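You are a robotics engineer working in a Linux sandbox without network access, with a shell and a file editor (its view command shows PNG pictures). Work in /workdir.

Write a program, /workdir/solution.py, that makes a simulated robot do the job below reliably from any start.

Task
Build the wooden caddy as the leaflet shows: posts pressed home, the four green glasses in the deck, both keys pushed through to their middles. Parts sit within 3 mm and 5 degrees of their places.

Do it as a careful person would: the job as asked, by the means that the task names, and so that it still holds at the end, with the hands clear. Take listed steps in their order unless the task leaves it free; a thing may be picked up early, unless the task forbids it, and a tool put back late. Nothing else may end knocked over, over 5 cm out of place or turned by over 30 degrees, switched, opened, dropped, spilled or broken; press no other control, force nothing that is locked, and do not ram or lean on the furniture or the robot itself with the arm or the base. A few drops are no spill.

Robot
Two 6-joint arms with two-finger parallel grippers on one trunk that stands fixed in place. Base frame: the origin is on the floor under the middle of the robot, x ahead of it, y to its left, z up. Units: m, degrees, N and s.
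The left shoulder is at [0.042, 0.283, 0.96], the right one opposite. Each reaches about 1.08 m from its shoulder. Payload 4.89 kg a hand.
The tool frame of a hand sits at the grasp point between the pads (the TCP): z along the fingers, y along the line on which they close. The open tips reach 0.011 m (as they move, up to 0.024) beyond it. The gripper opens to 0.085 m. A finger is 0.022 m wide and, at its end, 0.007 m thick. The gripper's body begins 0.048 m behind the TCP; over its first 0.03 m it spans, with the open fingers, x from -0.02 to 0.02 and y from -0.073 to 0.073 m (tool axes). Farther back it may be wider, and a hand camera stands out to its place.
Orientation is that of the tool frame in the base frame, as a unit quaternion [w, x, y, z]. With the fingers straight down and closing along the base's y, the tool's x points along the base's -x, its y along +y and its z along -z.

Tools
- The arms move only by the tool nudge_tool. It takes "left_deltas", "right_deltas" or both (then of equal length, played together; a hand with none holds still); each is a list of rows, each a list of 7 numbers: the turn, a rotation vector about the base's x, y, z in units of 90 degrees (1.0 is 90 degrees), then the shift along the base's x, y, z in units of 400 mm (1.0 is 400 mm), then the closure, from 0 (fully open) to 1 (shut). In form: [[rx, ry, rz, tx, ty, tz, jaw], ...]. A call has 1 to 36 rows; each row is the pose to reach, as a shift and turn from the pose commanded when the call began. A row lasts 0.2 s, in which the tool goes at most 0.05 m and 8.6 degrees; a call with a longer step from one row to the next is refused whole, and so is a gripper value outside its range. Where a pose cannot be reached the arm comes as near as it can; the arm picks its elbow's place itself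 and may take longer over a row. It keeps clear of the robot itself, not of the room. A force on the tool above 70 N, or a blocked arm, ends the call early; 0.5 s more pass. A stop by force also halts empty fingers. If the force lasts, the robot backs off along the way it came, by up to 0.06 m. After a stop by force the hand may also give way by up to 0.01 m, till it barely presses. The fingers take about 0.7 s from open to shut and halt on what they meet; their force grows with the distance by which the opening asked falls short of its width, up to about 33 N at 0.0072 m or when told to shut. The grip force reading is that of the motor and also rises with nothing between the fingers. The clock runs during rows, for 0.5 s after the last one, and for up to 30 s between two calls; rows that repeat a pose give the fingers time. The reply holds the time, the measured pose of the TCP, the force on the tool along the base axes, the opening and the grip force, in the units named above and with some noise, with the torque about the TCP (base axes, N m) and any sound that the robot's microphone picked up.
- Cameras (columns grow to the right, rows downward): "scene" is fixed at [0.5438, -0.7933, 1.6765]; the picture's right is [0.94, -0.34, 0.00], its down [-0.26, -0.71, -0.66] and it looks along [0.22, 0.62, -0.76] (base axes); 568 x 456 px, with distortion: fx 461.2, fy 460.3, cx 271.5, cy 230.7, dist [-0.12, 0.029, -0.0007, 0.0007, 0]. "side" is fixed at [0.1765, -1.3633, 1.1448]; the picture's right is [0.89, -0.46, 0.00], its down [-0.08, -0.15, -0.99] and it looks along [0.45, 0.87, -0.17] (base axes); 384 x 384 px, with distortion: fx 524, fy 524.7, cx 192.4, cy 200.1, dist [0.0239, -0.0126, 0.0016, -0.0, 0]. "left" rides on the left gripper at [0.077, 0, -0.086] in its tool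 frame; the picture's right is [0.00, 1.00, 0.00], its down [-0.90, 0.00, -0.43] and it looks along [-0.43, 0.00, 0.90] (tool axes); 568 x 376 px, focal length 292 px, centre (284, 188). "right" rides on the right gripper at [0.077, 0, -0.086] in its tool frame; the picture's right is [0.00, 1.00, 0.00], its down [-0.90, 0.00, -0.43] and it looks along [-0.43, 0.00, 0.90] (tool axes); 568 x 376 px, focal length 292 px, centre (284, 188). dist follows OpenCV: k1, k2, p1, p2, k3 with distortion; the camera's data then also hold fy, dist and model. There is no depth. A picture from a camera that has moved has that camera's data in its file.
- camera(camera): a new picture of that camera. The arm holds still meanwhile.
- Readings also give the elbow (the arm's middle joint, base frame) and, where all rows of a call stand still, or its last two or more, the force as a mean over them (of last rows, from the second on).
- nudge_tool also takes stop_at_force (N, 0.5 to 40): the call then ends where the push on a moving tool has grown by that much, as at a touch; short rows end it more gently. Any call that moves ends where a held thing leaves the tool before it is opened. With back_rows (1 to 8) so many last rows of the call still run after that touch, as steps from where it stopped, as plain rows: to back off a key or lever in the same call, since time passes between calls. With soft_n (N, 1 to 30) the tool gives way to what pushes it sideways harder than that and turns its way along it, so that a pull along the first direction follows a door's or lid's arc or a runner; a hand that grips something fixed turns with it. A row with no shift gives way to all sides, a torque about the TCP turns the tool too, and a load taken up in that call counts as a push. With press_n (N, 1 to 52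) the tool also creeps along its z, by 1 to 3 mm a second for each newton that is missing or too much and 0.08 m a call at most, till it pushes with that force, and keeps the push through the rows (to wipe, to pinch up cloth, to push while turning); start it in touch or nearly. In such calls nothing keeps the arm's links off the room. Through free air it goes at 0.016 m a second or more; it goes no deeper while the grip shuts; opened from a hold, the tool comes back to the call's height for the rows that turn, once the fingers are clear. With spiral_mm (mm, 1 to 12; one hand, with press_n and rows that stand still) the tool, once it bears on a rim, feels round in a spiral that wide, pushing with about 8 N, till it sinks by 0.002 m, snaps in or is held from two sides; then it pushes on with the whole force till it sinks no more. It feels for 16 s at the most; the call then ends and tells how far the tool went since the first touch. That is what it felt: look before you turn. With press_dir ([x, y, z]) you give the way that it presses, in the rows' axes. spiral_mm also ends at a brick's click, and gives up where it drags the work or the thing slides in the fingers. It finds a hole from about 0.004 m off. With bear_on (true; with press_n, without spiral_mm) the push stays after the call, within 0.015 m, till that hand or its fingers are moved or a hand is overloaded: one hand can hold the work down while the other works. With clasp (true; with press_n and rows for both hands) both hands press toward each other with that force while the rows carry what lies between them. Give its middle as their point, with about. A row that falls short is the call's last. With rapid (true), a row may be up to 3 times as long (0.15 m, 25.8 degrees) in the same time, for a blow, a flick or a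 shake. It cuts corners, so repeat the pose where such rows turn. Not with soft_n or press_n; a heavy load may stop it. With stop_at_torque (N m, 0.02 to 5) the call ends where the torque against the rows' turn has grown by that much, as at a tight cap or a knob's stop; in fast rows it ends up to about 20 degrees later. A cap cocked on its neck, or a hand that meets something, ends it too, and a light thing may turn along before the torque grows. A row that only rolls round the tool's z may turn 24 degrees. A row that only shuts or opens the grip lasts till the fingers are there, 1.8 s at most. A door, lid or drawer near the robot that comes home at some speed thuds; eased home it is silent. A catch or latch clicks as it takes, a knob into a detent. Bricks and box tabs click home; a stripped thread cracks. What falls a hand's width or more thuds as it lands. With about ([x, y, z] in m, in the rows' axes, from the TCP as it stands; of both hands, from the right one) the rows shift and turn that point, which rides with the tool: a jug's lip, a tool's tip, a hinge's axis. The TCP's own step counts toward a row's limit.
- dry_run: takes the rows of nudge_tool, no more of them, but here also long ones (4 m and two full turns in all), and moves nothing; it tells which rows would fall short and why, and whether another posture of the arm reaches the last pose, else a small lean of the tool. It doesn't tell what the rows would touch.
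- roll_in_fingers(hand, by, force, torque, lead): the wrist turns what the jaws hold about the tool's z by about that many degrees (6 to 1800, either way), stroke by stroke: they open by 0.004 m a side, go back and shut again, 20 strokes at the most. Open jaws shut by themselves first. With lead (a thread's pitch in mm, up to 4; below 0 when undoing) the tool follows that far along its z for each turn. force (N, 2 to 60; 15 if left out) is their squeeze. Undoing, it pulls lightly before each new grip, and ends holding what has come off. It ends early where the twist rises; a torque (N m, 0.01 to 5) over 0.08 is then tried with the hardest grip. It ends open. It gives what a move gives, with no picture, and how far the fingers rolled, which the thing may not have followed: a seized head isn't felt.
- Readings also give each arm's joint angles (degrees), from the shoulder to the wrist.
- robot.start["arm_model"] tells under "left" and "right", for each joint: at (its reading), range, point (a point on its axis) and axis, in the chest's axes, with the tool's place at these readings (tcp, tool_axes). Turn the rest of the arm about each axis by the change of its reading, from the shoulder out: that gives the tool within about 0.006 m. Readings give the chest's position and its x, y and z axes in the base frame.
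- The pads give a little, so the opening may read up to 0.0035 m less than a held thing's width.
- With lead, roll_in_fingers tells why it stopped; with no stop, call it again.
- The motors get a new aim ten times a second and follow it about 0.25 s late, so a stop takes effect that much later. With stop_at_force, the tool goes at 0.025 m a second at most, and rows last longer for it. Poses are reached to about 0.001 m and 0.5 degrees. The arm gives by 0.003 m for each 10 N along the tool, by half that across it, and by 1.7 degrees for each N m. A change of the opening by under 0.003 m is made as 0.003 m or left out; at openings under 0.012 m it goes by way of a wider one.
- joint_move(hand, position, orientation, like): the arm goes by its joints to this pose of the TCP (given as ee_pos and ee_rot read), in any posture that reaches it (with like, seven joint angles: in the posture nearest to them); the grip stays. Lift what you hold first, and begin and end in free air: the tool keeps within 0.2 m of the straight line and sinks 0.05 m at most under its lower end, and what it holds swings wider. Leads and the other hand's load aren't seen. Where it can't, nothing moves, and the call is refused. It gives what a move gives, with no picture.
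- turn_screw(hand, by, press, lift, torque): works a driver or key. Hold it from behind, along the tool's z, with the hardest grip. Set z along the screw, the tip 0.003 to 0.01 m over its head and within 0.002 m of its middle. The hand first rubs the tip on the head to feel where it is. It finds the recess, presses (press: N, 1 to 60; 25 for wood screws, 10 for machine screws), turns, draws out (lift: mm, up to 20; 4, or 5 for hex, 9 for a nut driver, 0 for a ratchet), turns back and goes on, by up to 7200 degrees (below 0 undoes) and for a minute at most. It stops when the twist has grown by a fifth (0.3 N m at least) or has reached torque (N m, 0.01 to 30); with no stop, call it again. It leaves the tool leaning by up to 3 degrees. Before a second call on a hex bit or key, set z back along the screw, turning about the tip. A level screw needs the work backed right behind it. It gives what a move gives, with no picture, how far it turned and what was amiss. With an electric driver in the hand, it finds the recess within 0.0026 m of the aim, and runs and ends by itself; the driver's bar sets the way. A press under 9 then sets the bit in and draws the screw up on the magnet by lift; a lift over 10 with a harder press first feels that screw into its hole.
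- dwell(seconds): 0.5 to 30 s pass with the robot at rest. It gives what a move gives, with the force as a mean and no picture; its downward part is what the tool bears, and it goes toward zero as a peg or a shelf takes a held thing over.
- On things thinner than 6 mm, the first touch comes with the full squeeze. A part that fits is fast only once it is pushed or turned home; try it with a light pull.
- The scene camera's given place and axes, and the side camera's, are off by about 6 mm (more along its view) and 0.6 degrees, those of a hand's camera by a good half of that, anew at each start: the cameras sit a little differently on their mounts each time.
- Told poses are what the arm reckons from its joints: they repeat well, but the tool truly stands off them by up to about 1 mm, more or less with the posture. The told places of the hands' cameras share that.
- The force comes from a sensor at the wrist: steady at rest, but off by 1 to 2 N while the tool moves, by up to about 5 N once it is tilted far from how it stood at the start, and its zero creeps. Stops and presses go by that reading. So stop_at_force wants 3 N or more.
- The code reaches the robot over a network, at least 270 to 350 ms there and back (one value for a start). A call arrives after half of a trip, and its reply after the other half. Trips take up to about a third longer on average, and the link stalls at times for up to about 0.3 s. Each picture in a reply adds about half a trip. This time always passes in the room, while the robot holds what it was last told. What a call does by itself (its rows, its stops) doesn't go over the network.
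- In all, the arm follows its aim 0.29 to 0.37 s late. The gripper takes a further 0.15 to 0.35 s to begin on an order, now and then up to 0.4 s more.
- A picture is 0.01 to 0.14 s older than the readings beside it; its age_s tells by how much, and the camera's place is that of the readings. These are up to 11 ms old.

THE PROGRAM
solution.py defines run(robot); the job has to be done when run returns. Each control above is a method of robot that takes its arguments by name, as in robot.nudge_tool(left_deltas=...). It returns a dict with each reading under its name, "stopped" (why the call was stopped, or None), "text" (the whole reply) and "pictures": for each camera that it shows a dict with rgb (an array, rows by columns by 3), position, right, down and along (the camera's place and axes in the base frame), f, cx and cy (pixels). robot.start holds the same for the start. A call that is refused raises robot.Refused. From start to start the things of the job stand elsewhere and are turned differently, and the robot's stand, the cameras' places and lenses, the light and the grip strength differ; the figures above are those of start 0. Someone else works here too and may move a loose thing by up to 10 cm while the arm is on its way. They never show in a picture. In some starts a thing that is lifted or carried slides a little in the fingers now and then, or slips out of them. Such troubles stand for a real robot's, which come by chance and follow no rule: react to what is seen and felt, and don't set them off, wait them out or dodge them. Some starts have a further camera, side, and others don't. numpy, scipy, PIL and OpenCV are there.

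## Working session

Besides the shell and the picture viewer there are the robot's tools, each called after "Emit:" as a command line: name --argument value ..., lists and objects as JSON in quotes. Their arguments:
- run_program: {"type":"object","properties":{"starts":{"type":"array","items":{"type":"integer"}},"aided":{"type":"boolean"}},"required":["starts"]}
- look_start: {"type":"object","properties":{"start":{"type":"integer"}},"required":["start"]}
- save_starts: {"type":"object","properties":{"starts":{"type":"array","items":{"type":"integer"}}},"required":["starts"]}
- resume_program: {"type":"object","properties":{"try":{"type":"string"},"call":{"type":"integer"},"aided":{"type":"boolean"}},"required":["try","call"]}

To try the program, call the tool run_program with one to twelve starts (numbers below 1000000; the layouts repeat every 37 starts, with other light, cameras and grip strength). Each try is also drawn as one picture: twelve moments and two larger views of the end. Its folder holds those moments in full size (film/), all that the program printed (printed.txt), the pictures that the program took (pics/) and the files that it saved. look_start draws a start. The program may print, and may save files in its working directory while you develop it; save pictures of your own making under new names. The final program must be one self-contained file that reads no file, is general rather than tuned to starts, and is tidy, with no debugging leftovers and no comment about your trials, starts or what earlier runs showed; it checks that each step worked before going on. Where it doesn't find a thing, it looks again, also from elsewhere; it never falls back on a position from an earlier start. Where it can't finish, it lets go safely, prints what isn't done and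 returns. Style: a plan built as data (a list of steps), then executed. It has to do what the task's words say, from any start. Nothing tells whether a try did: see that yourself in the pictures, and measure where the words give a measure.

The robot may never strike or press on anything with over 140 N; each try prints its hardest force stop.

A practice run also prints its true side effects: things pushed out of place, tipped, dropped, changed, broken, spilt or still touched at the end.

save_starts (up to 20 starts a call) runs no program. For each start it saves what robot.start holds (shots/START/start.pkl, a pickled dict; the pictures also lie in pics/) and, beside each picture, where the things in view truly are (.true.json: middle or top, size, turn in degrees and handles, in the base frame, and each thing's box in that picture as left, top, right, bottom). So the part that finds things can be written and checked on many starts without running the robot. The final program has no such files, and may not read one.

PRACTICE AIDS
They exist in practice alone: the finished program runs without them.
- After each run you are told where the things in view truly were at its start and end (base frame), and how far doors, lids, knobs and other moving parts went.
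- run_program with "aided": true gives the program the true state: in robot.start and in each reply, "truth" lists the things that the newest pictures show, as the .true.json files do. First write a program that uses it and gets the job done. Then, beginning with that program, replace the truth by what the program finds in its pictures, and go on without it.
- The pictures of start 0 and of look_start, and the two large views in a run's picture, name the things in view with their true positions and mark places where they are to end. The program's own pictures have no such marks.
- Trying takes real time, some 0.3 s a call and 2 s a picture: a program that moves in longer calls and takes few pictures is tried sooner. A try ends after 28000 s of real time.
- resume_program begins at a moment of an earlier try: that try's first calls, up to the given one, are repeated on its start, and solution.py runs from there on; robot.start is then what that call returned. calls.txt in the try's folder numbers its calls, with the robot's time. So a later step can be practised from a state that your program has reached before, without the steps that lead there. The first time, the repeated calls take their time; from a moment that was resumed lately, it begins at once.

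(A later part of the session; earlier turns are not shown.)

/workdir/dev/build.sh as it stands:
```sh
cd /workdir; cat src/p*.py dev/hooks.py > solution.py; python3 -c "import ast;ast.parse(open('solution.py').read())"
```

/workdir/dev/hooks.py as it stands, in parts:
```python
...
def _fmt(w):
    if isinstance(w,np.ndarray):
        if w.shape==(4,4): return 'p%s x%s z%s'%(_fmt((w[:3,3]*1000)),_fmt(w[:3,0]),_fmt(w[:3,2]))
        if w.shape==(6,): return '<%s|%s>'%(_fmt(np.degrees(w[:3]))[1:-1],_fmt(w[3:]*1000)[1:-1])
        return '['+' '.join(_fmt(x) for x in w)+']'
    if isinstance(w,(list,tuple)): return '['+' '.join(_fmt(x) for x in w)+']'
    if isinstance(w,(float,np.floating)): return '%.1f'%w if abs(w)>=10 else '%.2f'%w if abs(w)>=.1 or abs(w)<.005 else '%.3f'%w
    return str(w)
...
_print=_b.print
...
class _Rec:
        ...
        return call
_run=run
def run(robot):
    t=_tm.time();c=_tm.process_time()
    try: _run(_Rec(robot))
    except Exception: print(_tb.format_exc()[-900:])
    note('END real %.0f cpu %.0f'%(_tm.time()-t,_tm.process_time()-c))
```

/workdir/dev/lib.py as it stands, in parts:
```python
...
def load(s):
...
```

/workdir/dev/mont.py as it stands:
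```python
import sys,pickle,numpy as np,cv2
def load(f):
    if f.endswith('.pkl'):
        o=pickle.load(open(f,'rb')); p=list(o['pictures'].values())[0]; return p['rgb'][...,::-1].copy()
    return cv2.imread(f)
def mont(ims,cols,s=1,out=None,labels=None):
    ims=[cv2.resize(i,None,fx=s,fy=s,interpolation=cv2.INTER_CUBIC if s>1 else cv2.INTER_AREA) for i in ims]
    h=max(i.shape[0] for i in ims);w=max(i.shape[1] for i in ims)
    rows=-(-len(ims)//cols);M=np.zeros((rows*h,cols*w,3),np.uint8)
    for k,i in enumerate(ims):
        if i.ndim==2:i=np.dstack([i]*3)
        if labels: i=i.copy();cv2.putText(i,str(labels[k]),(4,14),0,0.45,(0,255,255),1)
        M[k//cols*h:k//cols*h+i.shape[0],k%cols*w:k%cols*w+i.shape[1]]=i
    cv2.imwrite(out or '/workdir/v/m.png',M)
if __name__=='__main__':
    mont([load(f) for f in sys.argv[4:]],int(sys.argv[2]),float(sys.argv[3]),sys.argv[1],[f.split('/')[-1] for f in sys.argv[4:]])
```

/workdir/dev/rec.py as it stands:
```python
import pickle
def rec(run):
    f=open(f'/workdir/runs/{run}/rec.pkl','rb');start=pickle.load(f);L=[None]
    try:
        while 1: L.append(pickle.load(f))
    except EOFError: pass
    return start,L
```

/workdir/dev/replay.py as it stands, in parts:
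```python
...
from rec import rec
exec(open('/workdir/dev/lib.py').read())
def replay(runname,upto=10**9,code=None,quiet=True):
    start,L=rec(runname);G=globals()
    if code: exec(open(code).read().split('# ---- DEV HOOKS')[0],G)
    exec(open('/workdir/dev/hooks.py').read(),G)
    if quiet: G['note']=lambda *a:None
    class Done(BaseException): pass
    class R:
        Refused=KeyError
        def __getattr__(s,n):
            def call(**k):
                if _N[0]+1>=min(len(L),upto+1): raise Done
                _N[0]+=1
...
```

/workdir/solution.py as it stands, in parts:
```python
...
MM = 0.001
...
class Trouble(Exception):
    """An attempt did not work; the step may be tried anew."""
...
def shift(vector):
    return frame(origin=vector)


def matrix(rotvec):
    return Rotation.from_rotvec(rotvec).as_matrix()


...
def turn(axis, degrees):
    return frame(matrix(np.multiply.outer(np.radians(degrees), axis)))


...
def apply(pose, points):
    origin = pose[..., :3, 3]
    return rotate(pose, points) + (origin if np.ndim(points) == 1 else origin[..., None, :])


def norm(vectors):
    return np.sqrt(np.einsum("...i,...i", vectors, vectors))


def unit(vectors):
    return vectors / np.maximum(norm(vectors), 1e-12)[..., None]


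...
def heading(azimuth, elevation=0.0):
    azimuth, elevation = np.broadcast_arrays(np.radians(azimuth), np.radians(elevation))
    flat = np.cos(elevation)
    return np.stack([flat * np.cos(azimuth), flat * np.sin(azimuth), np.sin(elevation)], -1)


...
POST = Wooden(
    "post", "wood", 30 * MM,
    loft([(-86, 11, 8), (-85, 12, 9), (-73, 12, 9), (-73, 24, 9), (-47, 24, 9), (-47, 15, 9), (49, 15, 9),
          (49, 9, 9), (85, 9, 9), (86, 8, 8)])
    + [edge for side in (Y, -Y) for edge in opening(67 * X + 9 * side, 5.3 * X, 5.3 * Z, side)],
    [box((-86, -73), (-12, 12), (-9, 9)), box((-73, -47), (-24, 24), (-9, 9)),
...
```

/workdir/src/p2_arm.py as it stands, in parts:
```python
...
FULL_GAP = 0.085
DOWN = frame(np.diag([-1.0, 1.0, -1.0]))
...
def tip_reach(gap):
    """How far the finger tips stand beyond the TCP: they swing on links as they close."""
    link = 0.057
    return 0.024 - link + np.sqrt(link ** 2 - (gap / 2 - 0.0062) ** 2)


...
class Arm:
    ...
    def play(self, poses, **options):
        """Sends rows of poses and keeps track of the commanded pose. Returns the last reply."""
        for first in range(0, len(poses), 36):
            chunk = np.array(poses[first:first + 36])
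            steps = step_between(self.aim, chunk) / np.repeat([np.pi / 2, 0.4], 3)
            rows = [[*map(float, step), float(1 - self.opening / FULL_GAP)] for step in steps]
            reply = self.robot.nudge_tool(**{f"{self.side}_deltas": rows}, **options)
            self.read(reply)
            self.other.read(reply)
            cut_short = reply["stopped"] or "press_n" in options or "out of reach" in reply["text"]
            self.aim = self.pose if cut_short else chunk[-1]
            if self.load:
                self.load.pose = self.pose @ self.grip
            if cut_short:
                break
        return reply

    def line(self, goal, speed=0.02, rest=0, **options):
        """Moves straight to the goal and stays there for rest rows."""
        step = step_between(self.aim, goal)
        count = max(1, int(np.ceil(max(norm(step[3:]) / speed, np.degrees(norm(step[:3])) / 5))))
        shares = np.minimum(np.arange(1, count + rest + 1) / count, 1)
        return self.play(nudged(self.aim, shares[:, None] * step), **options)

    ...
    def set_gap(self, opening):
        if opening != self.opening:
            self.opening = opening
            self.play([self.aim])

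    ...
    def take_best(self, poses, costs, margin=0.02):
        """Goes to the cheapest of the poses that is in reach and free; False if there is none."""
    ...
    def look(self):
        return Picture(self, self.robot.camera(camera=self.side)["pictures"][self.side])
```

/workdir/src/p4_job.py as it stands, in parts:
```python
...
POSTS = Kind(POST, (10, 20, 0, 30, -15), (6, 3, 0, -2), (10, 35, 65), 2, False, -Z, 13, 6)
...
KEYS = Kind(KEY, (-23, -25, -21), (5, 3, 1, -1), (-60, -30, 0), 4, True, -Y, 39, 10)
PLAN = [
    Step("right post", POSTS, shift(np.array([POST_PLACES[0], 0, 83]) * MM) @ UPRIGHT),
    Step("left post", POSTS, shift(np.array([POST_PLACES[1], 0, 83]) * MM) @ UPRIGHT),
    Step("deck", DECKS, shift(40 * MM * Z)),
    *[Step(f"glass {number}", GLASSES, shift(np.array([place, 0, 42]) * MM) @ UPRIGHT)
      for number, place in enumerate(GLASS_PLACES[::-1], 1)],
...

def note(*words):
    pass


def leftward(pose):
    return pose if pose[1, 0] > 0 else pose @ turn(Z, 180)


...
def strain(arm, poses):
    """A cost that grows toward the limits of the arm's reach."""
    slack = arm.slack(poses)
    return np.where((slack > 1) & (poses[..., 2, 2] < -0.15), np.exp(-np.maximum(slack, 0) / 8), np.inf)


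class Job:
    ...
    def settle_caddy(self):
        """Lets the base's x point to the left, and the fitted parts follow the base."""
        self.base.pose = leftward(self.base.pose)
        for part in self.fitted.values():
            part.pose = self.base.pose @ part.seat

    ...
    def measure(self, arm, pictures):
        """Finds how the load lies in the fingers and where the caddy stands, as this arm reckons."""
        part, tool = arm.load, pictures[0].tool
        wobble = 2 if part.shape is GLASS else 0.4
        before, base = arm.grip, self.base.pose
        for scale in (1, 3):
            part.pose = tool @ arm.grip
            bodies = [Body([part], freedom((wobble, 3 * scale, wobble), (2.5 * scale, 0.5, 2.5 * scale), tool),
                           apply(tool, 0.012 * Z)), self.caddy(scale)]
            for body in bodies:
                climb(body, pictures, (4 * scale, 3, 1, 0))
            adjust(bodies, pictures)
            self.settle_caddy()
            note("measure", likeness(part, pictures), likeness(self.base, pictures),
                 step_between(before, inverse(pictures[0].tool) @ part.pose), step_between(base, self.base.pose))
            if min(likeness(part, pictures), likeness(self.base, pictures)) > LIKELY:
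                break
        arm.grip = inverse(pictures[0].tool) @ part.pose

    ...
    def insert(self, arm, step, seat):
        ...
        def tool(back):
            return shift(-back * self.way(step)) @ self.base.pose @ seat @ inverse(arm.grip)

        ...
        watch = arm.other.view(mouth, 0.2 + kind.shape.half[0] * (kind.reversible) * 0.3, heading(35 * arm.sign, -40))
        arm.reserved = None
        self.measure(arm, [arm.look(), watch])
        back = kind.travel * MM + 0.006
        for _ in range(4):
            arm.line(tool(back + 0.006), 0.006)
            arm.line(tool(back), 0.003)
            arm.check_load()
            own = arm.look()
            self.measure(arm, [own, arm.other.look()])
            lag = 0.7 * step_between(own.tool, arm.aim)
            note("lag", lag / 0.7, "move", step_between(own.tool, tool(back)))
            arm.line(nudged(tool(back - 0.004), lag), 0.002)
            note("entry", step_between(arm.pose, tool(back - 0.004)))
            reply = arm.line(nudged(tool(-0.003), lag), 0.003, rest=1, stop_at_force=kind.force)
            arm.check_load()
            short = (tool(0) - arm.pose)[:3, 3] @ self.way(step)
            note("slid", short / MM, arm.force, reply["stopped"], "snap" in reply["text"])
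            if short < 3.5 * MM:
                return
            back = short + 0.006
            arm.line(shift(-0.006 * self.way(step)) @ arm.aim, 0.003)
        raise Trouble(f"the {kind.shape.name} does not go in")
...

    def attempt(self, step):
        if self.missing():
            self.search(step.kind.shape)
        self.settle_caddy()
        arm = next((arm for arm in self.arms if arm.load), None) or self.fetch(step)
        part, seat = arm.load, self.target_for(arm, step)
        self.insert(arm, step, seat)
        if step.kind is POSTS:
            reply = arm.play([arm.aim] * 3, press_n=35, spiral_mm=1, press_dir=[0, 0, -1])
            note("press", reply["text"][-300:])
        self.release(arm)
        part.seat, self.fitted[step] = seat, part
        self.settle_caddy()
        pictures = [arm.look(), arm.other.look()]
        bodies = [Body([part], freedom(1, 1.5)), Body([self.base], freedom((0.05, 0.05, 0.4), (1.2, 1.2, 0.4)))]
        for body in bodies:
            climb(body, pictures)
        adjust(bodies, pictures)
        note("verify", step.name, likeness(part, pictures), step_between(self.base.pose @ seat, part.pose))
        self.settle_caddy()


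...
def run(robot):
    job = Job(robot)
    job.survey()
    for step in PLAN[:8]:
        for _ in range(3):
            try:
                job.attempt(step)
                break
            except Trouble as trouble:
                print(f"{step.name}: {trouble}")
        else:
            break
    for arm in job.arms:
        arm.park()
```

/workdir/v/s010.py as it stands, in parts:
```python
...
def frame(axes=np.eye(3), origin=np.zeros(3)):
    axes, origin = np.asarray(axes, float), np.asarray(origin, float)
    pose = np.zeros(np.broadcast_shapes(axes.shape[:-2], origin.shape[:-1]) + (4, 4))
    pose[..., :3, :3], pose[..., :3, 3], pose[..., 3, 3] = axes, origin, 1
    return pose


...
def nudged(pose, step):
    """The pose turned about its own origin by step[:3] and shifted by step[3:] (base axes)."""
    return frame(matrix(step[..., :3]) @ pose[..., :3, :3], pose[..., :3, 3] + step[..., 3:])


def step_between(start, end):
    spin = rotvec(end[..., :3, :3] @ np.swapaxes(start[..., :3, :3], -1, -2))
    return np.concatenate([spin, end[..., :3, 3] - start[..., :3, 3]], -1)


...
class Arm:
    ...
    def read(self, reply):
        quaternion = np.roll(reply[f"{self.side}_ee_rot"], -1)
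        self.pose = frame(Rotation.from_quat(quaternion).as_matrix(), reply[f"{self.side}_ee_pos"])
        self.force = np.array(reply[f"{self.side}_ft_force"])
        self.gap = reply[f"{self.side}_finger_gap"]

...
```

```bash
cd /workdir; ls runs/010_start1 runs/010_start1/film; cat runs/010_start1/notes.txt | cut -c1-200; tail -5 runs/010_start1/calls.txt | cut -c1-200
```

```text
runs/010_start1:
calls.txt
film
film.png
notes.txt
pics
printed.txt
rec.pkl
solution.py

runs/010_start1/film:
00_0s.png
01_22s.png
02_59s.png
03_85s.png
04_130s.png
05_155s.png
06_213s.png
07_273s.png
08_344s.png
09_412s.png
10_521s.png
11_597s.png
#4 board 0.46 p[579.1 27.9 764.8] x[0.00 1.00 0.00] z[-0.00 -0.00 1.00]
#4 spot deck 0.83 p[534.0 28.1 783.0] x[-0.00 -1.00 -0.00] z[-0.00 -0.00 1.00]
#4 spot base 0.80 p[649.1 27.9 779.1] x[-0.00 1.00 -0.00] z[0.00 0.00 1.00]
#4 spot post 0.69 p[517.1 245.0 778.3] x[1.00 -0.00 -0.00] z[0.00 -0.00 1.00]
#4 spot post 0.68 p[517.4 323.0 778.2] x[1.00 -0.00 0.00] z[-0.00 -0.00 1.00]
#4 spot handle 0.79 p[453.7 28.6 785.1] x[0.00 1.00 0.00] z[0.00 -0.00 1.00]
#32 spot key 0.64 p[689.8 314.5 784.6] x[1.00 0.00 0.00] z[-0.00 -0.00 1.00]
#32 spot key 0.59 p[689.9 254.4 784.5] x[1.00 0.00 0.00] z[-0.00 -0.00 1.00]
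#32 spot glass 0.54 p[521.0 -294.1 801.6] x[-0.00 0.00 1.00] z[-1.00 -0.00 -0.00]
#32 spot glass 0.52 p[589.5 -216.4 801.5] x[-0.00 -0.00 1.00] z[-1.00 -0.00 -0.00]
#32 spot glass 0.51 p[655.6 -297.5 801.6] x[-0.007 -0.006 1.00] z[-1.00 -0.00 -0.007]
#32 spot glass 0.51 p[701.3 -220.4 801.6] x[-0.006 -0.00 1.00] z[-1.00 0.00 -0.006]
#32 options [1.23 1.21 2.39 inf]
#35 pick left post 0.81 <0.020 0.10 -0.040|0.14 -0.43 0.32> p[542.7 324.6 796.2] x[-0.77 -0.00 0.64] z[-0.64 0.00 -0.77] 0.054
#39 gap 0.030
#45 measure 0.57 0.72 <0.072 -0.042 -0.081|-0.008 0.14 -0.21> <0.008 0.00 0.15|-0.48 0.33 -0.15>
#49 measure 0.53 0.67 <0.044 0.087 -0.024|-0.028 0.057 -0.053> <0.009 0.00 0.063|-0.16 0.17 -0.063>
#49 lag <0.37 -0.060 0.035|0.012 0.072 -0.050> move <0.29 -0.10 0.12|-0.098 0.24 -0.22>
#50 entry <-0.14 0.13 0.18|0.44 -0.30 0.33>
#51 slid 1.27 [0.60 -1.00 0.90] stopped in row 8 (left hand): the force on the tool changed by as much as was asked; the commanded pose now lies on the row's line, as far along as the tool got False
#52 press 175.7, 89.9, -46.7]
right_elbow: [0.1579, -0.385, 1.3719]
left joints allow a turn about the tool's z of: [110.0, -240.0]
the left tool went since the first touch: [0.0004, 0.0001, -0.0002]
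chest position: [-0.0002, 0.0001, 0.96]
chest axes: [[1.0, 0.0, 0.0002], [0.0, 1.0, 0.0], [-0.0002, 0.0, 1.0]]
#56 verify right post 0.62 <-0.046 -0.077 -0.54|-0.070 0.087 1.48>
#56 options [1.32 inf]
#60 pick left post 0.81 <0.018 0.11 -0.053|0.26 -0.41 0.32> p[542.8 246.5 796.3] x[-0.76 -0.00 0.64] z[-0.64 0.00 -0.76] 0.054
#64 gap 0.030
#71 measure 0.62 0.74 <-0.39 -0.43 0.13|1.68 0.23 -1.16> <-0.005 0.00 -0.20|-0.36 -0.021 -0.19>
#75 measure 0.55 0.65 <-0.089 0.042 0.021|0.088 -0.059 -0.056> <-0.00 -0.00 0.009|0.050 0.056 -0.12>
#75 lag <0.46 0.10 -0.51|0.41 0.96 3.21> move <0.50 0.028 -0.55|0.33 1.11 3.10>
#76 entry <0.069 0.29 -0.086|-0.49 0.41 1.74>
#77 slid 1.46 [-0.70 0.20 2.00] stopped in row 7 (left hand): the force on the tool changed by as much as was asked; the commanded pose now lies on the row's line, as far along as the tool got False
#78 press 25.5, 110.9, -142.1]
right_elbow: [0.2839, -0.187, 1.236]
left joints allow a turn about the tool's z of: [300.0, -40.0]
the left tool went since the first touch: [0.0004, -0.0001, -0.0001]
chest position: [-0.0002, 0.0001, 0.96]
chest axes: [[1.0, 0.0, 0.0002], [0.0, 1.0, 0.0], [-0.0002, 0.0, 1.0]]
#82 verify left post 0.51 <0.046 0.11 0.20|0.29 0.39 1.89>
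#82 options [0.13 0.12]
#85 pick right deck 0.82 <0.074 0.093 -0.011|0.51 -0.22 0.45> p[535.3 29.3 791.6] x[0.00 -1.00 -0.00] z[-0.00 0.00 -1.00] 0.082
#89 gap 0.058
#94 measure 0.68 0.68 <-0.17 0.31 0.15|-0.23 -0.14 0.051> <-0.008 -0.006 -0.11|0.55 0.36 0.68>
#98 measure 0.63 0.68 <-0.097 -0.012 -0.083|0.083 0.006 -0.075> <-0.005 -0.00 -0.038|0.070 0.100 0.32>
#98 lag <-0.060 -0.17 0.023|0.21 -0.34 -0.16> move <-0.077 -0.27 -0.098|0.27 -0.14 0.088>
#99 entry <-0.16 -0.30 -0.15|-0.059 -0.061 0.52>
#101 slid 1.08 [-0.50 0.60 0.30] stopped in row 12 (right hand): the force on the tool changed by as much as was asked; the commanded pose now lies on the row's line, as far along as the tool got Fals
#105 verify deck 0.61 <0.17 0.44 0.10|0.056 0.032 1.21>
#105 options [0.21 0.17 0.63 0.46 0.25 0.090 0.084 0.059]
#109 pick right glass 0.48 <-0.27 -0.025 -0.041|-1.24 -0.34 -0.19> p[698.8 -220.9 831.8] x[-0.96 -0.26 -0.092] z[0.090 0.021 -1.00] 0.070
#113 gap 0.044
#119 measure 0.61 0.65 <-0.53 -0.20 0.045|-0.40 0.082 0.65> <-0.00 -0.015 -0.007|0.25 0.61 0.29>
#123 measure 0.56 0.66 <0.37 -0.92 0.00|0.026 -0.33 -1.14> <-0.00 -0.00 -0.00|0.74 -0.31 -0.034>
#123 lag <0.22 -0.074 -0.065|-0.14 -0.25 0.029> move <-0.17 0.83 -0.045|0.93 -0.046 -1.13>
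#124 entry <-0.15 0.14 0.075|-0.39 0.40 -0.098>
#125 slid 0.60 [-0.60 0.60 0.80] stopped in row 15 (right hand): the force on the tool changed by as much as was asked; the commanded pose now lies on the row's line, as far along as the tool got Fals
#129 verify glass 1 0.54 <-0.74 -0.35 -0.025|-1.38 -0.18 0.50>
#129 options [0.12 0.094 0.46 0.13 0.066 0.042]
#133 pick right glass 0.58 <0.22 0.052 0.052|-0.64 0.46 -0.43> p[654.8 -297.4 831.7] x[-0.97 -0.26 -0.008] z[0.006 0.010 -1.00] 0.070
#137 gap 0.045
#143 measure 0.57 0.68 <0.18 1.05 -0.00|0.69 -0.29 0.098> <-0.016 -0.015 0.036|-1.01 0.59 0.063>
#147 measure 0.50 0.68 <-0.089 -0.13 -0.00|-0.16 0.00 0.10> <-0.009 -0.010 -0.078|0.031 -0.26 -0.084>
#147 lag <-0.083 -0.083 0.091|-0.44 0.18 -0.64> move <-0.25 -0.063 0.009|-0.48 -0.095 -0.63>
#148 entry <-0.046 0.13 0.063|-0.00 -0.15 1.00>
#149 slid 0.20 [-0.40 1.10 0.60] stopped in row 15 (right hand): the force on the tool changed by as much as was asked; the commanded pose now lies on the row's line, as far along as the tool got Fals
#153 verify glass 2 0.58 <-0.76 0.40 -0.13|0.31 -0.59 0.64>
#153 options [0.11 0.078 0.13 0.067]
#157 pick right glass 0.38 <-0.37 -0.14 -0.021|-0.30 -0.32 -0.19> p[589.1 -216.6 831.7] x[-0.87 -0.50 -0.00] z[0.00 -0.005 -1.00] 0.070
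#161 gap 0.044
#166 measure 0.53 0.72 <-0.17 0.82 0.00|1.00 -0.027 -0.59> <-0.019 -0.00 -0.13|-0.46 -0.62 0.11>
#170 measure 0.49 0.71 <-0.23 -0.00 -0.010|-0.080 0.019 0.069> <-0.014 -0.005 -0.039|0.22 0.029 0.071>
#170 lag <-0.10 0.055 0.061|0.036 -0.45 0.20> move <-0.28 -0.11 0.009|0.092 -0.38 0.35>
#171 entry <-0.40 -0.12 0.015|0.29 -0.20 -0.19>
#172 slid 0.29 [-0.60 0.60 0.70] stopped in row 15 (right hand): the force on the tool changed by as much as was asked; the commanded pose now lies on the row's line, as far along as the tool got Fals
#176 verify glass 3 0.58 <-0.58 0.35 -0.13|0.48 -0.66 0.71>
#176 options [0.10 0.14]
#180 pick left glass 0.77 <0.20 -0.12 0.032|-0.24 0.80 -0.11> p[520.1 -292.3 831.9] x[-0.50 0.86 -0.091] z[0.049 -0.077 -1.00] 0.070
#184 gap 0.045
#189 measure 0.60 0.57 <-0.074 -0.28 0.00|-1.43 0.043 -3.80> <0.015 -0.00 0.077|0.35 0.022 -0.15>
#193 measure 0.59 0.54 <-0.00 -0.083 -0.009|0.006 0.015 -0.19> <0.007 -0.00 -0.037|0.022 0.007 -0.13>
#193 lag <-0.80 0.056 -0.84|2.19 -0.41 3.98> move <-0.74 0.11 -0.89|2.19 -0.47 3.66>
#194 entry <-0.35 -0.33 -0.33|-0.35 -0.65 1.27>
#195 slid 0.43 [0.40 -0.10 1.70] stopped in row 14 (left hand): the force on the tool changed by as much as was asked; the commanded pose now lies on the row's line, as far along as the tool got False
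#199 verify glass 4 0.55 <0.35 0.21 0.13|0.62 0.94 1.10>
#199 options [0.16 0.14]
#203 pick right handle 0.90 <0.069 0.00 -0.031|0.55 1.00 -0.010> p[455.1 30.5 796.3] x[0.00 -1.00 -0.00] z[-0.00 0.00 -1.00] 0.054
#207 gap 0.030
#212 measure 0.69 0.80 <0.063 0.15 -0.069|0.74 -0.19 0.23> <-0.00 0.00 0.058|-0.065 0.012 0.22>
#216 measure 0.65 0.83 <0.16 0.024 -0.013|-0.20 -0.00 0.030> <0.00 0.00 -0.00|-0.077 0.028 0.042>
#216 lag <0.28 0.062 0.062|0.35 -0.16 -0.24> move <0.31 0.22 0.047|0.30 -0.34 -0.17>
#217 entry <-0.009 -0.21 0.12|-0.54 0.19 0.22>
#218 slid 0.67 [-0.40 0.20 0.60] stopped in row 16 (right hand): the force on the tool changed by as much as was asked; the commanded pose now lies on the row's line, as far along as the tool got Fals
#222 verify handle 0.54 <0.16 -0.27 -0.049|-0.038 -0.18 1.55>
#224 END real 555 cpu 39
220 585.7 s nudge_tool
221 586.1 s camera
222 586.6 s camera
223 591.7 s nudge_tool
224 597.1 s nudge_tool
```

View /workdir/start0/pics/000_scene.png

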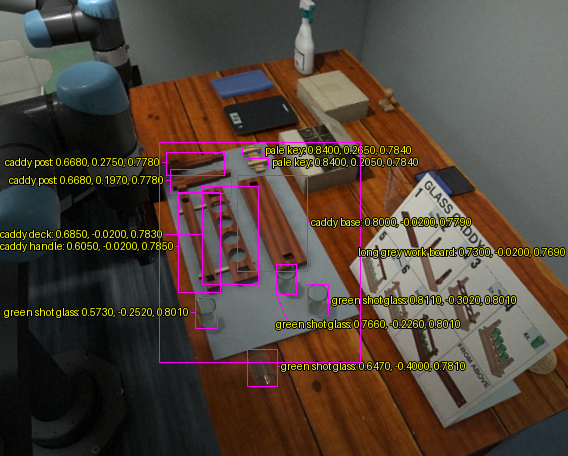

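View /workdir/runs/010_start1/film.png

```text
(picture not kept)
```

```bash
cd /workdir; cat > dev/t10.py <<'E'
exec(open('dev/lib.py').read())
from rec import rec
os.environ['REPLAY']='1';exec(open('dev/hooks.py').read())
start,L=rec(sys.argv[1]);side=sys.argv[2]
def pose(o): return frame(Rotation.from_quat(np.roll(o[side+'_ee_rot'],-1)).as_matrix(),o[side+'_ee_pos'])
aim=pose(start)
for i in range(1,int(sys.argv[4])):
    n,k,o=L[i]
    if side+'_deltas' in k:
        r=np.array(k[side+'_deltas']);st=r[-1,:6]*np.repeat([np.pi/2,.4],3);aim=nudged(aim,st)
        if i>=int(sys.argv[3]): _print(i,len(r),_fmt(st[3:]*1000),'err',_fmt(step_between(aim,pose(o))),'later',_fmt(step_between(pose(o),pose(L[i+1][2]))[3:]*1000) if side+'_deltas' not in L[i+1][1] and side+'_ee_pos' in L[i+1][2] else '',bool(o['stopped']))
        if o['stopped'] or 'press_n' in k: aim=pose(o)
E
python3 dev/t10.py 010_start1 left 1 56; python3 dev/t10.py 010_start1 right 80 130
```

```text
1 6 [-53.6 -69.8 79.0] err <0.00 -0.066 0.00|-0.50 0.40 0.00> later  False
6 11 [-109.0 128.5 -179.2] err <0.050 0.025 -0.11|0.056 0.22 0.14> later  False
8 9 [180.0 -0.30 0.012] err <0.050 0.025 -0.11|-0.044 0.22 0.13> later  False
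10 12 [-182.9 -159.8 -59.9] err <-0.10 -0.19 0.16|-0.35 0.055 0.061> later  False
12 27 [20.7 66.3 -24.5] err <-0.098 -0.27 -0.068|-0.80 0.045 -0.063> later  False
14 36 [16.9 -73.1 1.87] err <0.11 0.077 0.022|0.082 0.39 -0.54> later  False
15 15 [4.00 -17.3 0.44] err <0.012 0.014 -0.085|-0.22 0.50 -0.18> later  False
17 32 [0.39 -90.2 4.70] err <0.083 -0.091 -0.13|-0.21 0.56 -0.19> later  False
19 20 [-130.2 366.0 186.6] err <-0.11 -0.11 -0.23|-0.20 0.30 -0.60> later [0.00 0.00 0.00] False
34 13 [161.1 -95.0 -238.1] err <-0.11 -0.005 -0.16|-0.40 0.058 0.11> later  False
36 1 [0.00 0.00 0.00] err <-0.11 -0.005 -0.16|-0.30 0.36 -0.49> later  False
37 2 [-9.41 -0.48 -11.3] err <-0.13 -0.11 -0.12|0.61 0.43 0.082> later  False
38 13 [-29.0 0.052 -34.4] err <-0.13 -0.11 -0.12|-0.31 0.68 -0.19> later  False
39 1 [0.00 0.00 0.00] err <-0.13 -0.11 -0.12|-0.31 0.68 0.008> later  False
40 6 [0.00 0.00 40.0] err <-0.13 -0.21 -0.12|-0.11 0.58 -0.39> later  False
41 36 [107.7 -413.1 105.0] err <-0.25 0.085 0.068|-0.12 -0.015 -0.39> later  False
42 2 [0.00 0.00 -16.1] err <-0.25 0.085 0.068|-0.22 0.28 -0.29> later [0.100 0.10 0.00] False
46 3 [-0.36 0.13 -13.3] err <-0.30 0.045 -0.021|0.24 -0.14 0.00> later  False
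47 2 [-0.006 -0.00 -6.00] err <-0.30 0.19 -0.089|0.15 0.063 -0.60> later  False
50 3 [-0.11 0.21 -4.20] err <-0.12 -0.083 -0.20|-0.45 0.25 -0.30> later  False
51 8 [-0.019 -0.011 -18.0] err <-0.20 -0.16 -0.17|-0.23 0.16 4.30> later  True
52 3 [0.00 0.00 0.00] err <-0.36 -0.059 -0.51|0.30 0.40 -0.30> later  False
53 1 [0.00 0.00 0.00] err <-0.034 -0.035 -0.074|0.00 0.00 0.00> later  False
54 8 [0.063 46.2 38.3] err <0.43 0.063 0.33|-0.26 -0.91 -3.26> later  False
84 30 [9.49 -81.4 -13.1] err <0.24 -0.077 0.034|0.52 0.36 -0.28> later  False
86 1 [0.00 0.00 0.00] err <0.24 -0.077 0.034|0.52 0.36 -0.18> later  False
87 2 [0.60 -0.29 -14.5] err <0.17 -0.17 0.045|0.12 0.55 -0.23> later  False
88 13 [-0.070 0.061 -45.0] err <0.17 -0.17 0.045|-0.31 -0.006 -0.032> later  False
89 1 [0.00 0.00 0.00] err <0.33 -0.008 -0.036|-0.41 0.19 0.068> later  False
90 6 [0.00 0.00 40.0] err <0.33 -0.008 0.13|-0.21 0.29 0.068> later  False
91 18 [114.5 0.14 153.2] err <0.45 0.026 0.067|-0.034 -0.14 0.26> later [0.00 -0.100 -0.30] False
95 3 [0.36 0.10 -12.3] err <0.14 0.20 0.029|0.11 0.35 -0.47> later  False
96 3 [-0.005 -0.005 -6.00] err <0.14 0.20 0.029|0.11 0.46 -0.069> later  False
99 2 [0.20 -0.041 -3.86] err <0.20 0.42 0.13|-0.086 0.30 -0.41> later  False
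100 36 [-0.088 -0.099 -105.7] err <0.20 0.42 0.13|0.10 0.70 -0.00> later  False
101 12 [-0.027 -0.030 -32.3] err <0.20 0.42 -0.028|-0.072 0.33 4.19> later  True
102 1 [0.00 0.00 0.00] err <0.00 -0.00 0.16|-0.100 0.00 -0.100> later  False
103 8 [0.085 -0.42 60.0] err <0.00 -0.00 0.16|0.62 -0.48 -0.40> later  False
107 1 [0.00 0.00 0.00] err <0.00 -0.00 0.16|0.52 -0.38 -0.60> later  False
108 25 [44.4 -251.5 2.83] err <0.13 0.033 0.21|0.31 0.26 -0.33> later  False
110 1 [0.00 0.00 0.00] err <0.13 0.033 0.21|0.31 0.16 -0.13> later  False
111 2 [0.068 0.40 -15.1] err <0.022 0.35 0.24|0.34 0.060 0.096> later  False
112 13 [4.06 0.92 -44.8] err <0.022 0.35 0.24|0.18 -0.46 0.00> later  False
113 1 [0.00 0.00 0.00] err <-0.19 0.21 0.22|0.28 -0.46 0.00> later  False
114 6 [0.00 0.00 40.0] err <-0.19 0.21 0.22|0.18 -0.16 -0.096> later  False
115 36 [-113.9 212.3 97.7] err <0.074 -0.00 -0.046|0.68 0.43 -0.33> later  False
116 11 [64.6 124.6 -58.8] err <0.074 -0.00 -0.046|0.88 0.010 -0.56> later [0.00 -0.20 0.100] False
120 3 [-0.17 0.51 -12.1] err <-0.085 0.085 0.041|0.15 0.30 -0.36> later  False
121 3 [-0.00 -0.006 -6.00] err <-0.24 0.15 0.038|0.26 0.10 -0.36> later  False
124 3 [0.97 0.026 -5.14] err <-0.00 -0.090 -0.030|0.48 -0.22 0.078> later  False
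125 15 [-0.019 -0.043 -39.0] err <-0.11 -0.14 0.072|0.30 0.12 3.58> later  True
126 1 [0.00 0.00 0.00] err <0.11 0.044 0.00|0.00 0.00 0.00> later  False
127 8 [-3.15 -2.74 59.9] err <0.11 0.044 0.00|0.050 -0.064 0.15> later  False
```

```bash
cd /workdir; python3 - <<'E'
import re
s=open('src/p2_arm.py').read()
s=s.replace('''            self.aim = self.pose if cut_short else chunk[-1]
''','''            error = step_between(chunk[-1], self.pose)
            self.aim = self.pose if cut_short or norm(error[3:]) > 1.5 * MM else nudged(chunk[-1], 0.4 * error)
''')
open('src/p2_arm.py','w').write(s)
s=open('src/p4_job.py').read()
s=s.replace('''            own = arm.look()
            self.measure(arm, [own, arm.other.look()])
            lag = 0.7 * step_between(own.tool, arm.aim)
            note("lag", lag / 0.7, "move", step_between(own.tool, tool(back)))
            arm.line(nudged(tool(back - 0.004), lag), 0.002)
''','''            self.measure(arm, [arm.look(), arm.other.look()])
            checkpoint(self, "lined up " + step.name)
            if kind is KEYS:
                raise SystemError
            arm.line(tool(back - 0.004), 0.002)
''').replace("arm.line(nudged(tool(-0.003), lag), 0.003","arm.line(tool(-0.003), 0.003")
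s=s.replace('''        if step.kind is POSTS:
            reply = arm.play([arm.aim] * 3, press_n=35, spiral_mm=1, press_dir=[0, 0, -1])
            note("press", reply["text"][-300:])
''','')
s=s.replace('''        self.settle_caddy()
        pictures = [arm.look(), arm.other.look()]
''','''        self.settle_caddy()
        if step.kind is POSTS:
            self.press(arm, apply(part.pose, POST.half * X))
            arm.set_gap(FULL_GAP)
        pictures = [arm.look(), arm.other.look()]
''')
s=s.replace('''    def attempt(self, step):
''','''    def press(self, arm, point):
        """Presses down on the point with the shut finger tips, harder until something snaps."""
        arm.set_gap(0)
        sights = unit(np.vstack([-Z] + [size * heading(np.arange(0, 360, 45)) - Z for size in (0.1, 0.25)]))
        axes = np.cross(-Z, sights)
        leans = frame(matrix(unit(axes) * np.arcsin(norm(axes))[:, None]), point + 0.015 * Z)
        poses = leans[:, None] @ turn(Z, np.arange(0, 360, 15)) @ DOWN @ shift(-tip_reach(0) * Z)
        costs = 5 * norm(axes)[:, None] + strain(arm, poses) + 0.2 * norm(poses[..., :3, 1] - arm.aim[:3, 1])
        if not arm.take_best(poses, costs, 0.008):
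            raise Trouble("no hand can get above the post")
        arm.line(shift(-0.02 * Z) @ arm.aim, 0.002, stop_at_force=4)
        note("touch", arm.pose, arm.force)
        for force in (25, 50):
            reply = arm.play([arm.aim] * 8, press_n=force, press_dir=[0, 0, -1])
            note("press", force, arm.pose, arm.force)
            if "snap" in reply["text"]:
                break
        arm.line(shift(0.04 * Z) @ arm.aim, 0.008)

    def attempt(self, step):
        checkpoint(self, step.name)
''')
s=s.replace("PLAN[:8]","PLAN")
s=s.replace('''def note(*words):
    pass
''','''def note(*words):
    pass


def checkpoint(*words):
    pass
''')
open('src/p4_job.py','w').write(s)
h=open('dev/hooks.py').read()
h=h.replace("_run=run",'''_STATE=None;_CP={}
def checkpoint(job,label):
    P=job.room.parts
    d=dict(board=job.room.board.pose,wary=job.room.wary,parts=[{k:v for k,v in vars(p).items() if k!='shape'} for p in P],fitted={s.name:P.index(p) for s,p in job.fitted.items()},
      arms=[dict({k:getattr(a,k) for k in('aim','opening','mount','grey','grip','pose','gap','force')},load=P.index(a.load) if a.load else None) for a in job.arms])
    note('CHECKPOINT',label)
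    if not _os.environ.get('REPLAY'): _CP[_N[0]]=d;_pk.dump(_CP,open('cp.pkl','wb'))
def restore(robot,d):
    job=Job(robot);P=job.room.parts;job.room.board.pose=d['board'];job.room.wary=d['wary']
    for p,v in zip(P,d['parts']): vars(p).update(v)
    job.fitted.update({s:P[d['fitted'][s.name]] for s in PLAN if s.name in d['fitted']})
    for a,v in zip(job.arms,d['arms']): vars(a).update(v);a.load=None if v['load'] is None else P[v['load']]
    return job
_run=run''').replace("    try: _run(_Rec(robot))",'''    try:
        if _STATE:
            import base64
            st,d,n=_pk.loads(base64.b64decode(_STATE));r=_Rec(robot);r.start=st;_N[0]=n;resumed(restore(r,d))
        else: _run(_Rec(robot))''')
open('dev/hooks.py','w').write(h)
open('dev/resume.py','w').write('''# usage: resume.py RUN CALL script.py [orig run]  -> builds solution.py that restores the state and calls resumed(job)
import sys,pickle,base64,os
run,n,script=sys.argv[1],int(sys.argv[2]),sys.argv[3]
os.system('sh /workdir/dev/build.sh')
st=pickle.load(open(f'/workdir/runs/{(sys.argv[4:] or [run])[0]}/rec.pkl','rb'))
for p in st['pictures'].values(): p.pop('rgb')
d=pickle.load(open(f'/workdir/runs/{run}/cp.pkl','rb'))[n]
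open('/workdir/solution.py','a').write('\\n_STATE=%r\\n'%base64.b64encode(pickle.dumps((st,d,n)))+open(script).read())
''')
E
sh dev/build.sh
```

```text
(no output)
```

Emit:
run_program --starts '[1,3]'

```text
start 1: the program ran to its end; ended at 623 s after 248 calls; force stops 0; side effects: caddy key1 is still touched; picture: runs/011_start1/film.png
truly, at the start (base frame, m): pale key middle [0.69, 0.315, 0.784], turned -90.0 degrees; pale key middle [0.69, 0.255, 0.784], turned -90.0 degrees; caddy deck middle [0.535, 0.03, 0.783], turned -90.0 degrees; caddy handle middle [0.455, 0.03, 0.785], turned -90.0 degrees; green shot glass middle [0.655, -0.297, 0.801], turned 131.0 degrees; green shot glass middle [0.589, -0.216, 0.801], turned -134.0 degrees; green shot glass middle [0.521, -0.293, 0.801], turned -88.0 degrees; green shot glass middle [0.7, -0.22, 0.801], turned -90.0 degrees; caddy post middle [0.518, 0.325, 0.778], turned 9.0 degrees; caddy post middle [0.518, 0.247, 0.778], turned 9.0 degrees; table carton top flap middle [0.805, 0.21, 0.828], turned to -0.0 degrees (shut 0.0, open 100.0); table carton front wall middle [0.779, 0.21, 0.795], turned to -0.0 degrees (shut 0.0, open 90.0); table carton slotted tuck middle [0.832, 0.21, 0.818], turned to 0.0 degrees (shut 0.0, open 80.0); shot glass middle [0.86, 0.287, 0.794], turned -90.0 degrees; table carton lid middle [0.926, 0.21, 0.862], turned to 11.9 degrees (shut 0.0, open 100.0); shot glass middle [0.86, 0.236, 0.794], turned 57.0 degrees
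truly, at the end (base frame, m): pale key middle [0.69, 0.315, 0.784], turned -90.0 degrees; pale key middle [0.606, 0.166, 0.927], turned -90.0 degrees; caddy deck middle [0.65, 0.03, 0.819], turned -90.0 degrees; caddy handle middle [0.65, 0.03, 0.917], turned -90.0 degrees; green shot glass middle [0.651, 0.059, 0.821], turned 160.0 degrees; green shot glass middle [0.65, 0.002, 0.821], turned -119.0 degrees; green shot glass middle [0.652, -0.058, 0.821], turned -73.0 degrees; green shot glass middle [0.651, 0.117, 0.821], turned -60.0 degrees; caddy post middle [0.65, -0.106, 0.862], turned -90.0 degrees; caddy post middle [0.65, 0.166, 0.862], turned 90.0 degrees; long grey work board middle [0.58, 0.03, 0.769], turned -90.0 degrees; caddy base middle [0.65, 0.03, 0.779], turned -90.0 degrees; table carton front wall middle [0.779, 0.21, 0.795], turned to -0.0 degrees (shut 0.0, open 90.0); table carton top flap middle [0.805, 0.21, 0.828], turned to -0.0 degrees (shut 0.0, open 100.0); table carton slotted tuck middle [0.832, 0.21, 0.818], turned to 0.0 degrees (shut 0.0, open 80.0); shot glass middle [0.86, 0.184, 0.794], turned 0.0 degrees
truly, parts that move: table carton top flap turns from 0 (shut) to 100 (open) degrees: -0 at the start, -0 to -0 on the way, -0 at the end; table carton front wall turns from 0 (shut) to 90 (open) degrees: -0 at the start, -0 to -0 on the way, -0 at the end; table carton slotted tuck turns from 0 (shut) to 80 (open) degrees: 0 at the start, 0 to 0 on the way, 0 at the end; table carton lid turns from 0 (shut) to 100 (open) degrees: 11.9 at the start, 11.9 to 11.9 on the way, 11.9 at the end; kitchen scale tare button slides from 0 (shut) to 2 (open) mm: -0 at the start, -0 to -0 on the way, -0 at the end
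Traceback (most recent call last):
  File "solution.py", line 1456, in run
    else: _run(_Rec(robot))
          ~~~~^^^^^^^^^^^^^
  File "solution.py", line 1393, in run
    job.attempt(step)
    ~~~~~~~~~~~^^^^^^
  File "solution.py", line 1365, in attempt
    self.insert(arm, step, seat)
    ~~~~~~~~~~~^^^^^^^^^^^^^^^^^
  File "solution.py", line 1321, in insert
    raise SystemError
SystemError

start 3: the program ran to its end; ended at 241 s after 95 calls; force stops 0; side effects: caddy post1 is still touched; picture: runs/011_start3/film.png
truly, at the start (base frame, m): pale key middle [0.89, 0.265, 0.784], turned -90.0 degrees; pale key middle [0.89, 0.205, 0.784], turned -90.0 degrees; caddy deck middle [0.735, -0.02, 0.783], turned -90.0 degrees; caddy handle middle [0.655, -0.02, 0.785], turned -90.0 degrees; green shot glass middle [0.696, -0.29, 0.801], turned 178.0 degrees; green shot glass middle [0.807, -0.283, 0.801], turned -101.0 degrees; green shot glass middle [0.741, -0.418, 0.781], turned 174.0 degrees; green shot glass middle [0.892, -0.413, 0.781], turned 19.0 degrees; caddy post middle [0.718, 0.275, 0.778], turned -2.0 degrees; caddy post middle [0.718, 0.197, 0.778], turned -2.0 degrees; long grey work board middle [0.78, -0.02, 0.769], turned -90.0 degrees; caddy base middle [0.85, -0.02, 0.779], turned -90.0 degrees; table carton front wall middle [0.979, 0.16, 0.795], turned to -0.0 degrees (shut 0.0, open 90.0); table carton top flap middle [1.005, 0.16, 0.828], turned to -0.0 degrees (shut 0.0, open 100.0); table carton slotted tuck middle [1.032, 0.16, 0.818], turned to 0.0 degrees (shut 0.0, open 80.0)
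truly, at the end (base frame, m): pale key middle [0.89, 0.265, 0.784], turned -90.0 degrees; pale key middle [0.89, 0.205, 0.784], turned -90.0 degrees; caddy deck middle [0.735, -0.02, 0.783], turned -90.0 degrees; caddy handle middle [0.655, -0.02, 0.785], turned -90.0 degrees; green shot glass middle [0.696, -0.29, 0.801], turned 178.0 degrees; green shot glass middle [0.807, -0.283, 0.801], turned -101.0 degrees; green shot glass middle [0.741, -0.418, 0.781], turned 174.0 degrees; green shot glass middle [0.892, -0.413, 0.781], turned 19.0 degrees; caddy post middle [0.857, -0.2, 0.864], turned -88.0 degrees; caddy post middle [0.856, -0.183, 0.882], turned -88.0 degrees; caddy base middle [0.851, -0.059, 0.779], turned -88.0 degrees; long grey work board middle [0.78, -0.02, 0.769], turned -90.0 degrees; caddy leaflet middle [1.07, -0.4, 0.893], turned -90.0 degrees; shot glass middle [1.06, 0.082, 0.794], turned 125.0 degrees; table carton front wall middle [0.979, 0.16, 0.795], turned to -0.0 degrees (shut 0.0, open 90.0); table carton top flap middle [1.005, 0.16, 0.828], turned to -0.0 degrees (shut 0.0, open 100.0)
truly, parts that move: table carton front wall turns from 0 (shut) to 90 (open) degrees: -0 at the start, -0 to -0 on the way, -0 at the end; table carton top flap turns from 0 (shut) to 100 (open) degrees: -0 at the start, -0 to -0 on the way, -0 at the end; table carton slotted tuck turns from 0 (shut) to 80 (open) degrees: 0 at the start, 0 to 0 on the way, 0 at the end; kitchen scale tare button slides from 0 (shut) to 2 (open) mm: -0 at the start, -0 to -0 on the way, -0 at the end
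right post: no hand can get above the post
right post: the post does not go in
Traceback (most recent call last):
  File "solution.py", line 1456, in run
    else: _run(_Rec(robot))
          ~~~~^^^^^^^^^^^^^
  File "solution.py", line 1393, in run
    job.attempt(step)
    ~~~~~~~~~~~^^^^^^
  File "solution.py", line 1365, in attempt
    self.insert(arm, step, seat)
    ~~~~~~~~~~~^^^^^^^^^^^^^^^^^
  File "solution.py", line 1307, in insert
    arm.go(tool(back))
           ~~~~^^^^^^
  File "solution.py", line 1304, in tool
    return shift(-back * self.way(step)) @ self.base.pose @ seat @ inverse(arm.grip)
           ~~~~~~~~~~~~~~~~~~~~~~~~~~~~~~~~~~~~~~~~~~~~~~~^~~~~~
ValueError: matmul: Input operand 1 does not have enough dimensions (has 0, gufunc core with signature (n?,k),(k,m?)->(n?,m?) requires 1)
```

```bash
cd /workdir; grep -E "touch|press|HEARD|verify|CHECK|PRINT" runs/011_start1/notes.txt | cut -c1-170; tail -14 runs/011_start1/notes.txt | head -8 | cut -c1-200; echo ----; sed -n '13,60p' runs/011_start3/notes.txt | cut -c1-150
```

```text
#32 CHECKPOINT right post
#49 CHECKPOINT lined up right post
#56 touch p[650.6 -106.0 973.6] x[-0.00 1.00 -0.00] z[-0.00 -0.00 -1.00] [0.10 0.70 1.30]
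#57 HEARD heard: snap
#57 press 25 p[650.6 -106.0 972.2] x[-0.00 1.00 -0.00] z[0.00 -0.00 -1.00] [-3.10 2.40 24.4]
#61 verify right post 0.57 <-0.17 -0.094 0.39|-0.43 -0.075 0.94>
#61 CHECKPOINT left post
#79 CHECKPOINT lined up left post
#86 touch p[650.0 165.3 973.6] x[-0.00 -1.00 -0.006] z[0.006 0.006 -1.00] [-0.50 0.00 0.80]
#87 HEARD heard: snap
#87 press 25 p[650.2 165.7 972.1] x[-0.00 -1.00 -0.00] z[0.00 -0.00 -1.00] [-4.20 1.60 24.8]
#91 verify left post 0.56 <0.17 -0.14 0.17|-0.009 -0.018 0.61>
#91 CHECKPOINT deck
#107 CHECKPOINT lined up deck
#114 verify deck 0.62 <0.075 0.42 0.014|-0.058 -0.27 0.26>
#114 CHECKPOINT glass 1
#132 CHECKPOINT lined up glass 1
#138 verify glass 1 0.53 <-0.65 -0.43 -0.006|-0.043 -0.28 1.01>
#138 CHECKPOINT glass 2
#156 CHECKPOINT lined up glass 2
#162 verify glass 2 0.59 <-0.61 0.28 -0.095|0.24 -0.68 0.81>
#162 CHECKPOINT glass 3
#179 CHECKPOINT lined up glass 3
#185 verify glass 3 0.59 <-0.71 0.28 -0.18|-0.27 -0.41 0.85>
#185 CHECKPOINT glass 4
#201 CHECKPOINT lined up glass 4
#207 verify glass 4 0.53 <0.27 0.34 0.11|0.50 -0.029 1.46>
#207 CHECKPOINT handle
#224 CHECKPOINT lined up handle
#230 verify handle 0.52 <0.19 -0.19 0.12|0.13 0.011 0.79>
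#230 CHECKPOINT left key
#248 CHECKPOINT lined up left key
#248 PRINT Traceback (most recent call last):
  File "solution.py", line 1456, in run
    else: _run(_Rec(robot))
          ~~~~^^^^^^^^^^^^^
  File "solution.py", line 1393, in run
    job.attempt(step)
    ~~~~~~~~~~~^^^^^^
  File "solution.py", line 1365, in attempt
    self.insert(arm, step, seat)
----
#32 CHECKPOINT right post
#32 options [1.99 1.72 inf inf]
#35 pick left post 0.88 <0.006 0.052 -0.082|0.094 -0.026 0.43> p[741.1 275.0 797.6] x[-0.82 -0.00 0.58] z[-0.58 0.00 -0.82] 0.054
#39 gap 0.030
#45 measure 0.60 0.76 <0.037 0.018 0.16|0.13 -0.060 0.60> <0.00 -0.00 0.11|0.047 -0.66 0.36>
#49 measure 0.59 0.72 <0.014 0.069 -0.006|-0.007 -0.019 -0.057> <0.015 0.00 0.019|-0.17 0.35 0.010>
#49 CHECKPOINT lined up right post
#50 entry <-0.26 0.022 -0.19|-0.090 0.15 0.48>
#51 slid 1.72 [1.40 -1.80 0.70] stopped in row 7 (left hand): the force on the tool changed by as much as was asked; the commanded pose now lies on th
#54 PRINT right post: no hand can get above the post
#54 CHECKPOINT right post
#54 options [1.98 inf]
#58 pick left post 0.86 <-0.00 0.029 -0.044|0.14 0.27 0.43> p[739.4 197.2 798.8] x[-0.86 0.00 0.50] z[-0.50 0.00 -0.86] 0.054
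#62 gap 0.030
#67 measure 0.50 0.35 <-0.016 2.68 -0.11|0.24 -0.15 -0.010> <0.019 0.00 1.17|0.78 1.92 0.099>
#67 measure 0.59 0.36 <0.008 2.70 -0.088|0.27 -0.15 0.28> <0.18 0.044 1.53|-0.18 0.33 1.87>
#71 measure 0.62 0.44 <0.089 3.44 -0.069|0.36 0.00 -0.52> <0.027 0.006 0.052|0.29 -4.11 0.028>
#71 CHECKPOINT lined up right post
#72 entry <-0.024 0.030 0.24|-0.33 -2.08 -1.55>
#73 slid 12.7 [1.70 0.70 -1.00] stopped in row 4 (left hand): the force on the tool changed by as much as was asked; the commanded pose now lies on th
#78 measure 0.50 0.39 <0.019 4.22 0.006|0.64 0.024 -1.18> <0.010 0.011 0.23|-0.78 0.49 -0.14>
#78 CHECKPOINT lined up right post
#79 entry <-0.62 0.21 -0.18|-0.28 -1.61 -0.12>
#80 slid 13.0 [1.50 -1.30 0.00] stopped in row 3 (left hand): the force on the tool changed by as much as was asked; the commanded pose now lies on th
#85 measure 0.53 0.32 <0.009 3.10 0.016|0.32 -0.005 -0.91> <0.00 -0.00 0.055|-0.19 -0.20 -0.038>
#85 measure 0.61 0.71 <0.028 3.12 0.019|0.31 -0.008 -0.87> <-0.17 0.077 -0.19|1.72 -13.2 -0.84>
#85 CHECKPOINT lined up right post
#86 entry <-0.018 0.018 0.035|-0.077 -1.51 -1.08>
#87 slid 13.1 [2.20 0.80 0.80] stopped in row 4 (left hand): the force on the tool changed by as much as was asked; the commanded pose now lies on the
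#92 measure 0.61 0.32 <-0.17 4.22 -0.018|0.29 0.037 -1.18> <0.022 0.015 0.40|-0.96 -0.064 -0.044>
#92 measure 0.66 0.70 <-0.16 4.25 0.00|0.28 0.017 -1.19> <-0.082 0.17 0.39|-0.22 -11.0 -0.47>
#92 CHECKPOINT lined up right post
#93 entry <-0.65 -0.18 0.13|-0.33 -0.94 -0.38>
#94 slid 13.4 [2.60 -0.70 1.10] stopped in row 3 (left hand): the force on the tool changed by as much as was asked; the commanded pose now lies on th
#95 PRINT right post: the post does not go in
#95 CHECKPOINT right post
#95 PRINT Traceback (most recent call last):
  File "solution.py", line 1456, in run
    else: _run(_Rec(robot))
          ~~~~^^^^^^^^^^^^^
  File "solution.py", line 1393, in run
    job.attempt(step)
    ~~~~~~~~~~~^^^^^^
  File "solution.py", line 1365, in attempt
    self.insert(arm, step, seat)
    ~~~~~~~~~~~^^^^^^^^^^^^^^^^^
  File "solution.py", line 1307, in insert
    arm.go(tool(back))
```

View /workdir/runs/011_start3/film.png

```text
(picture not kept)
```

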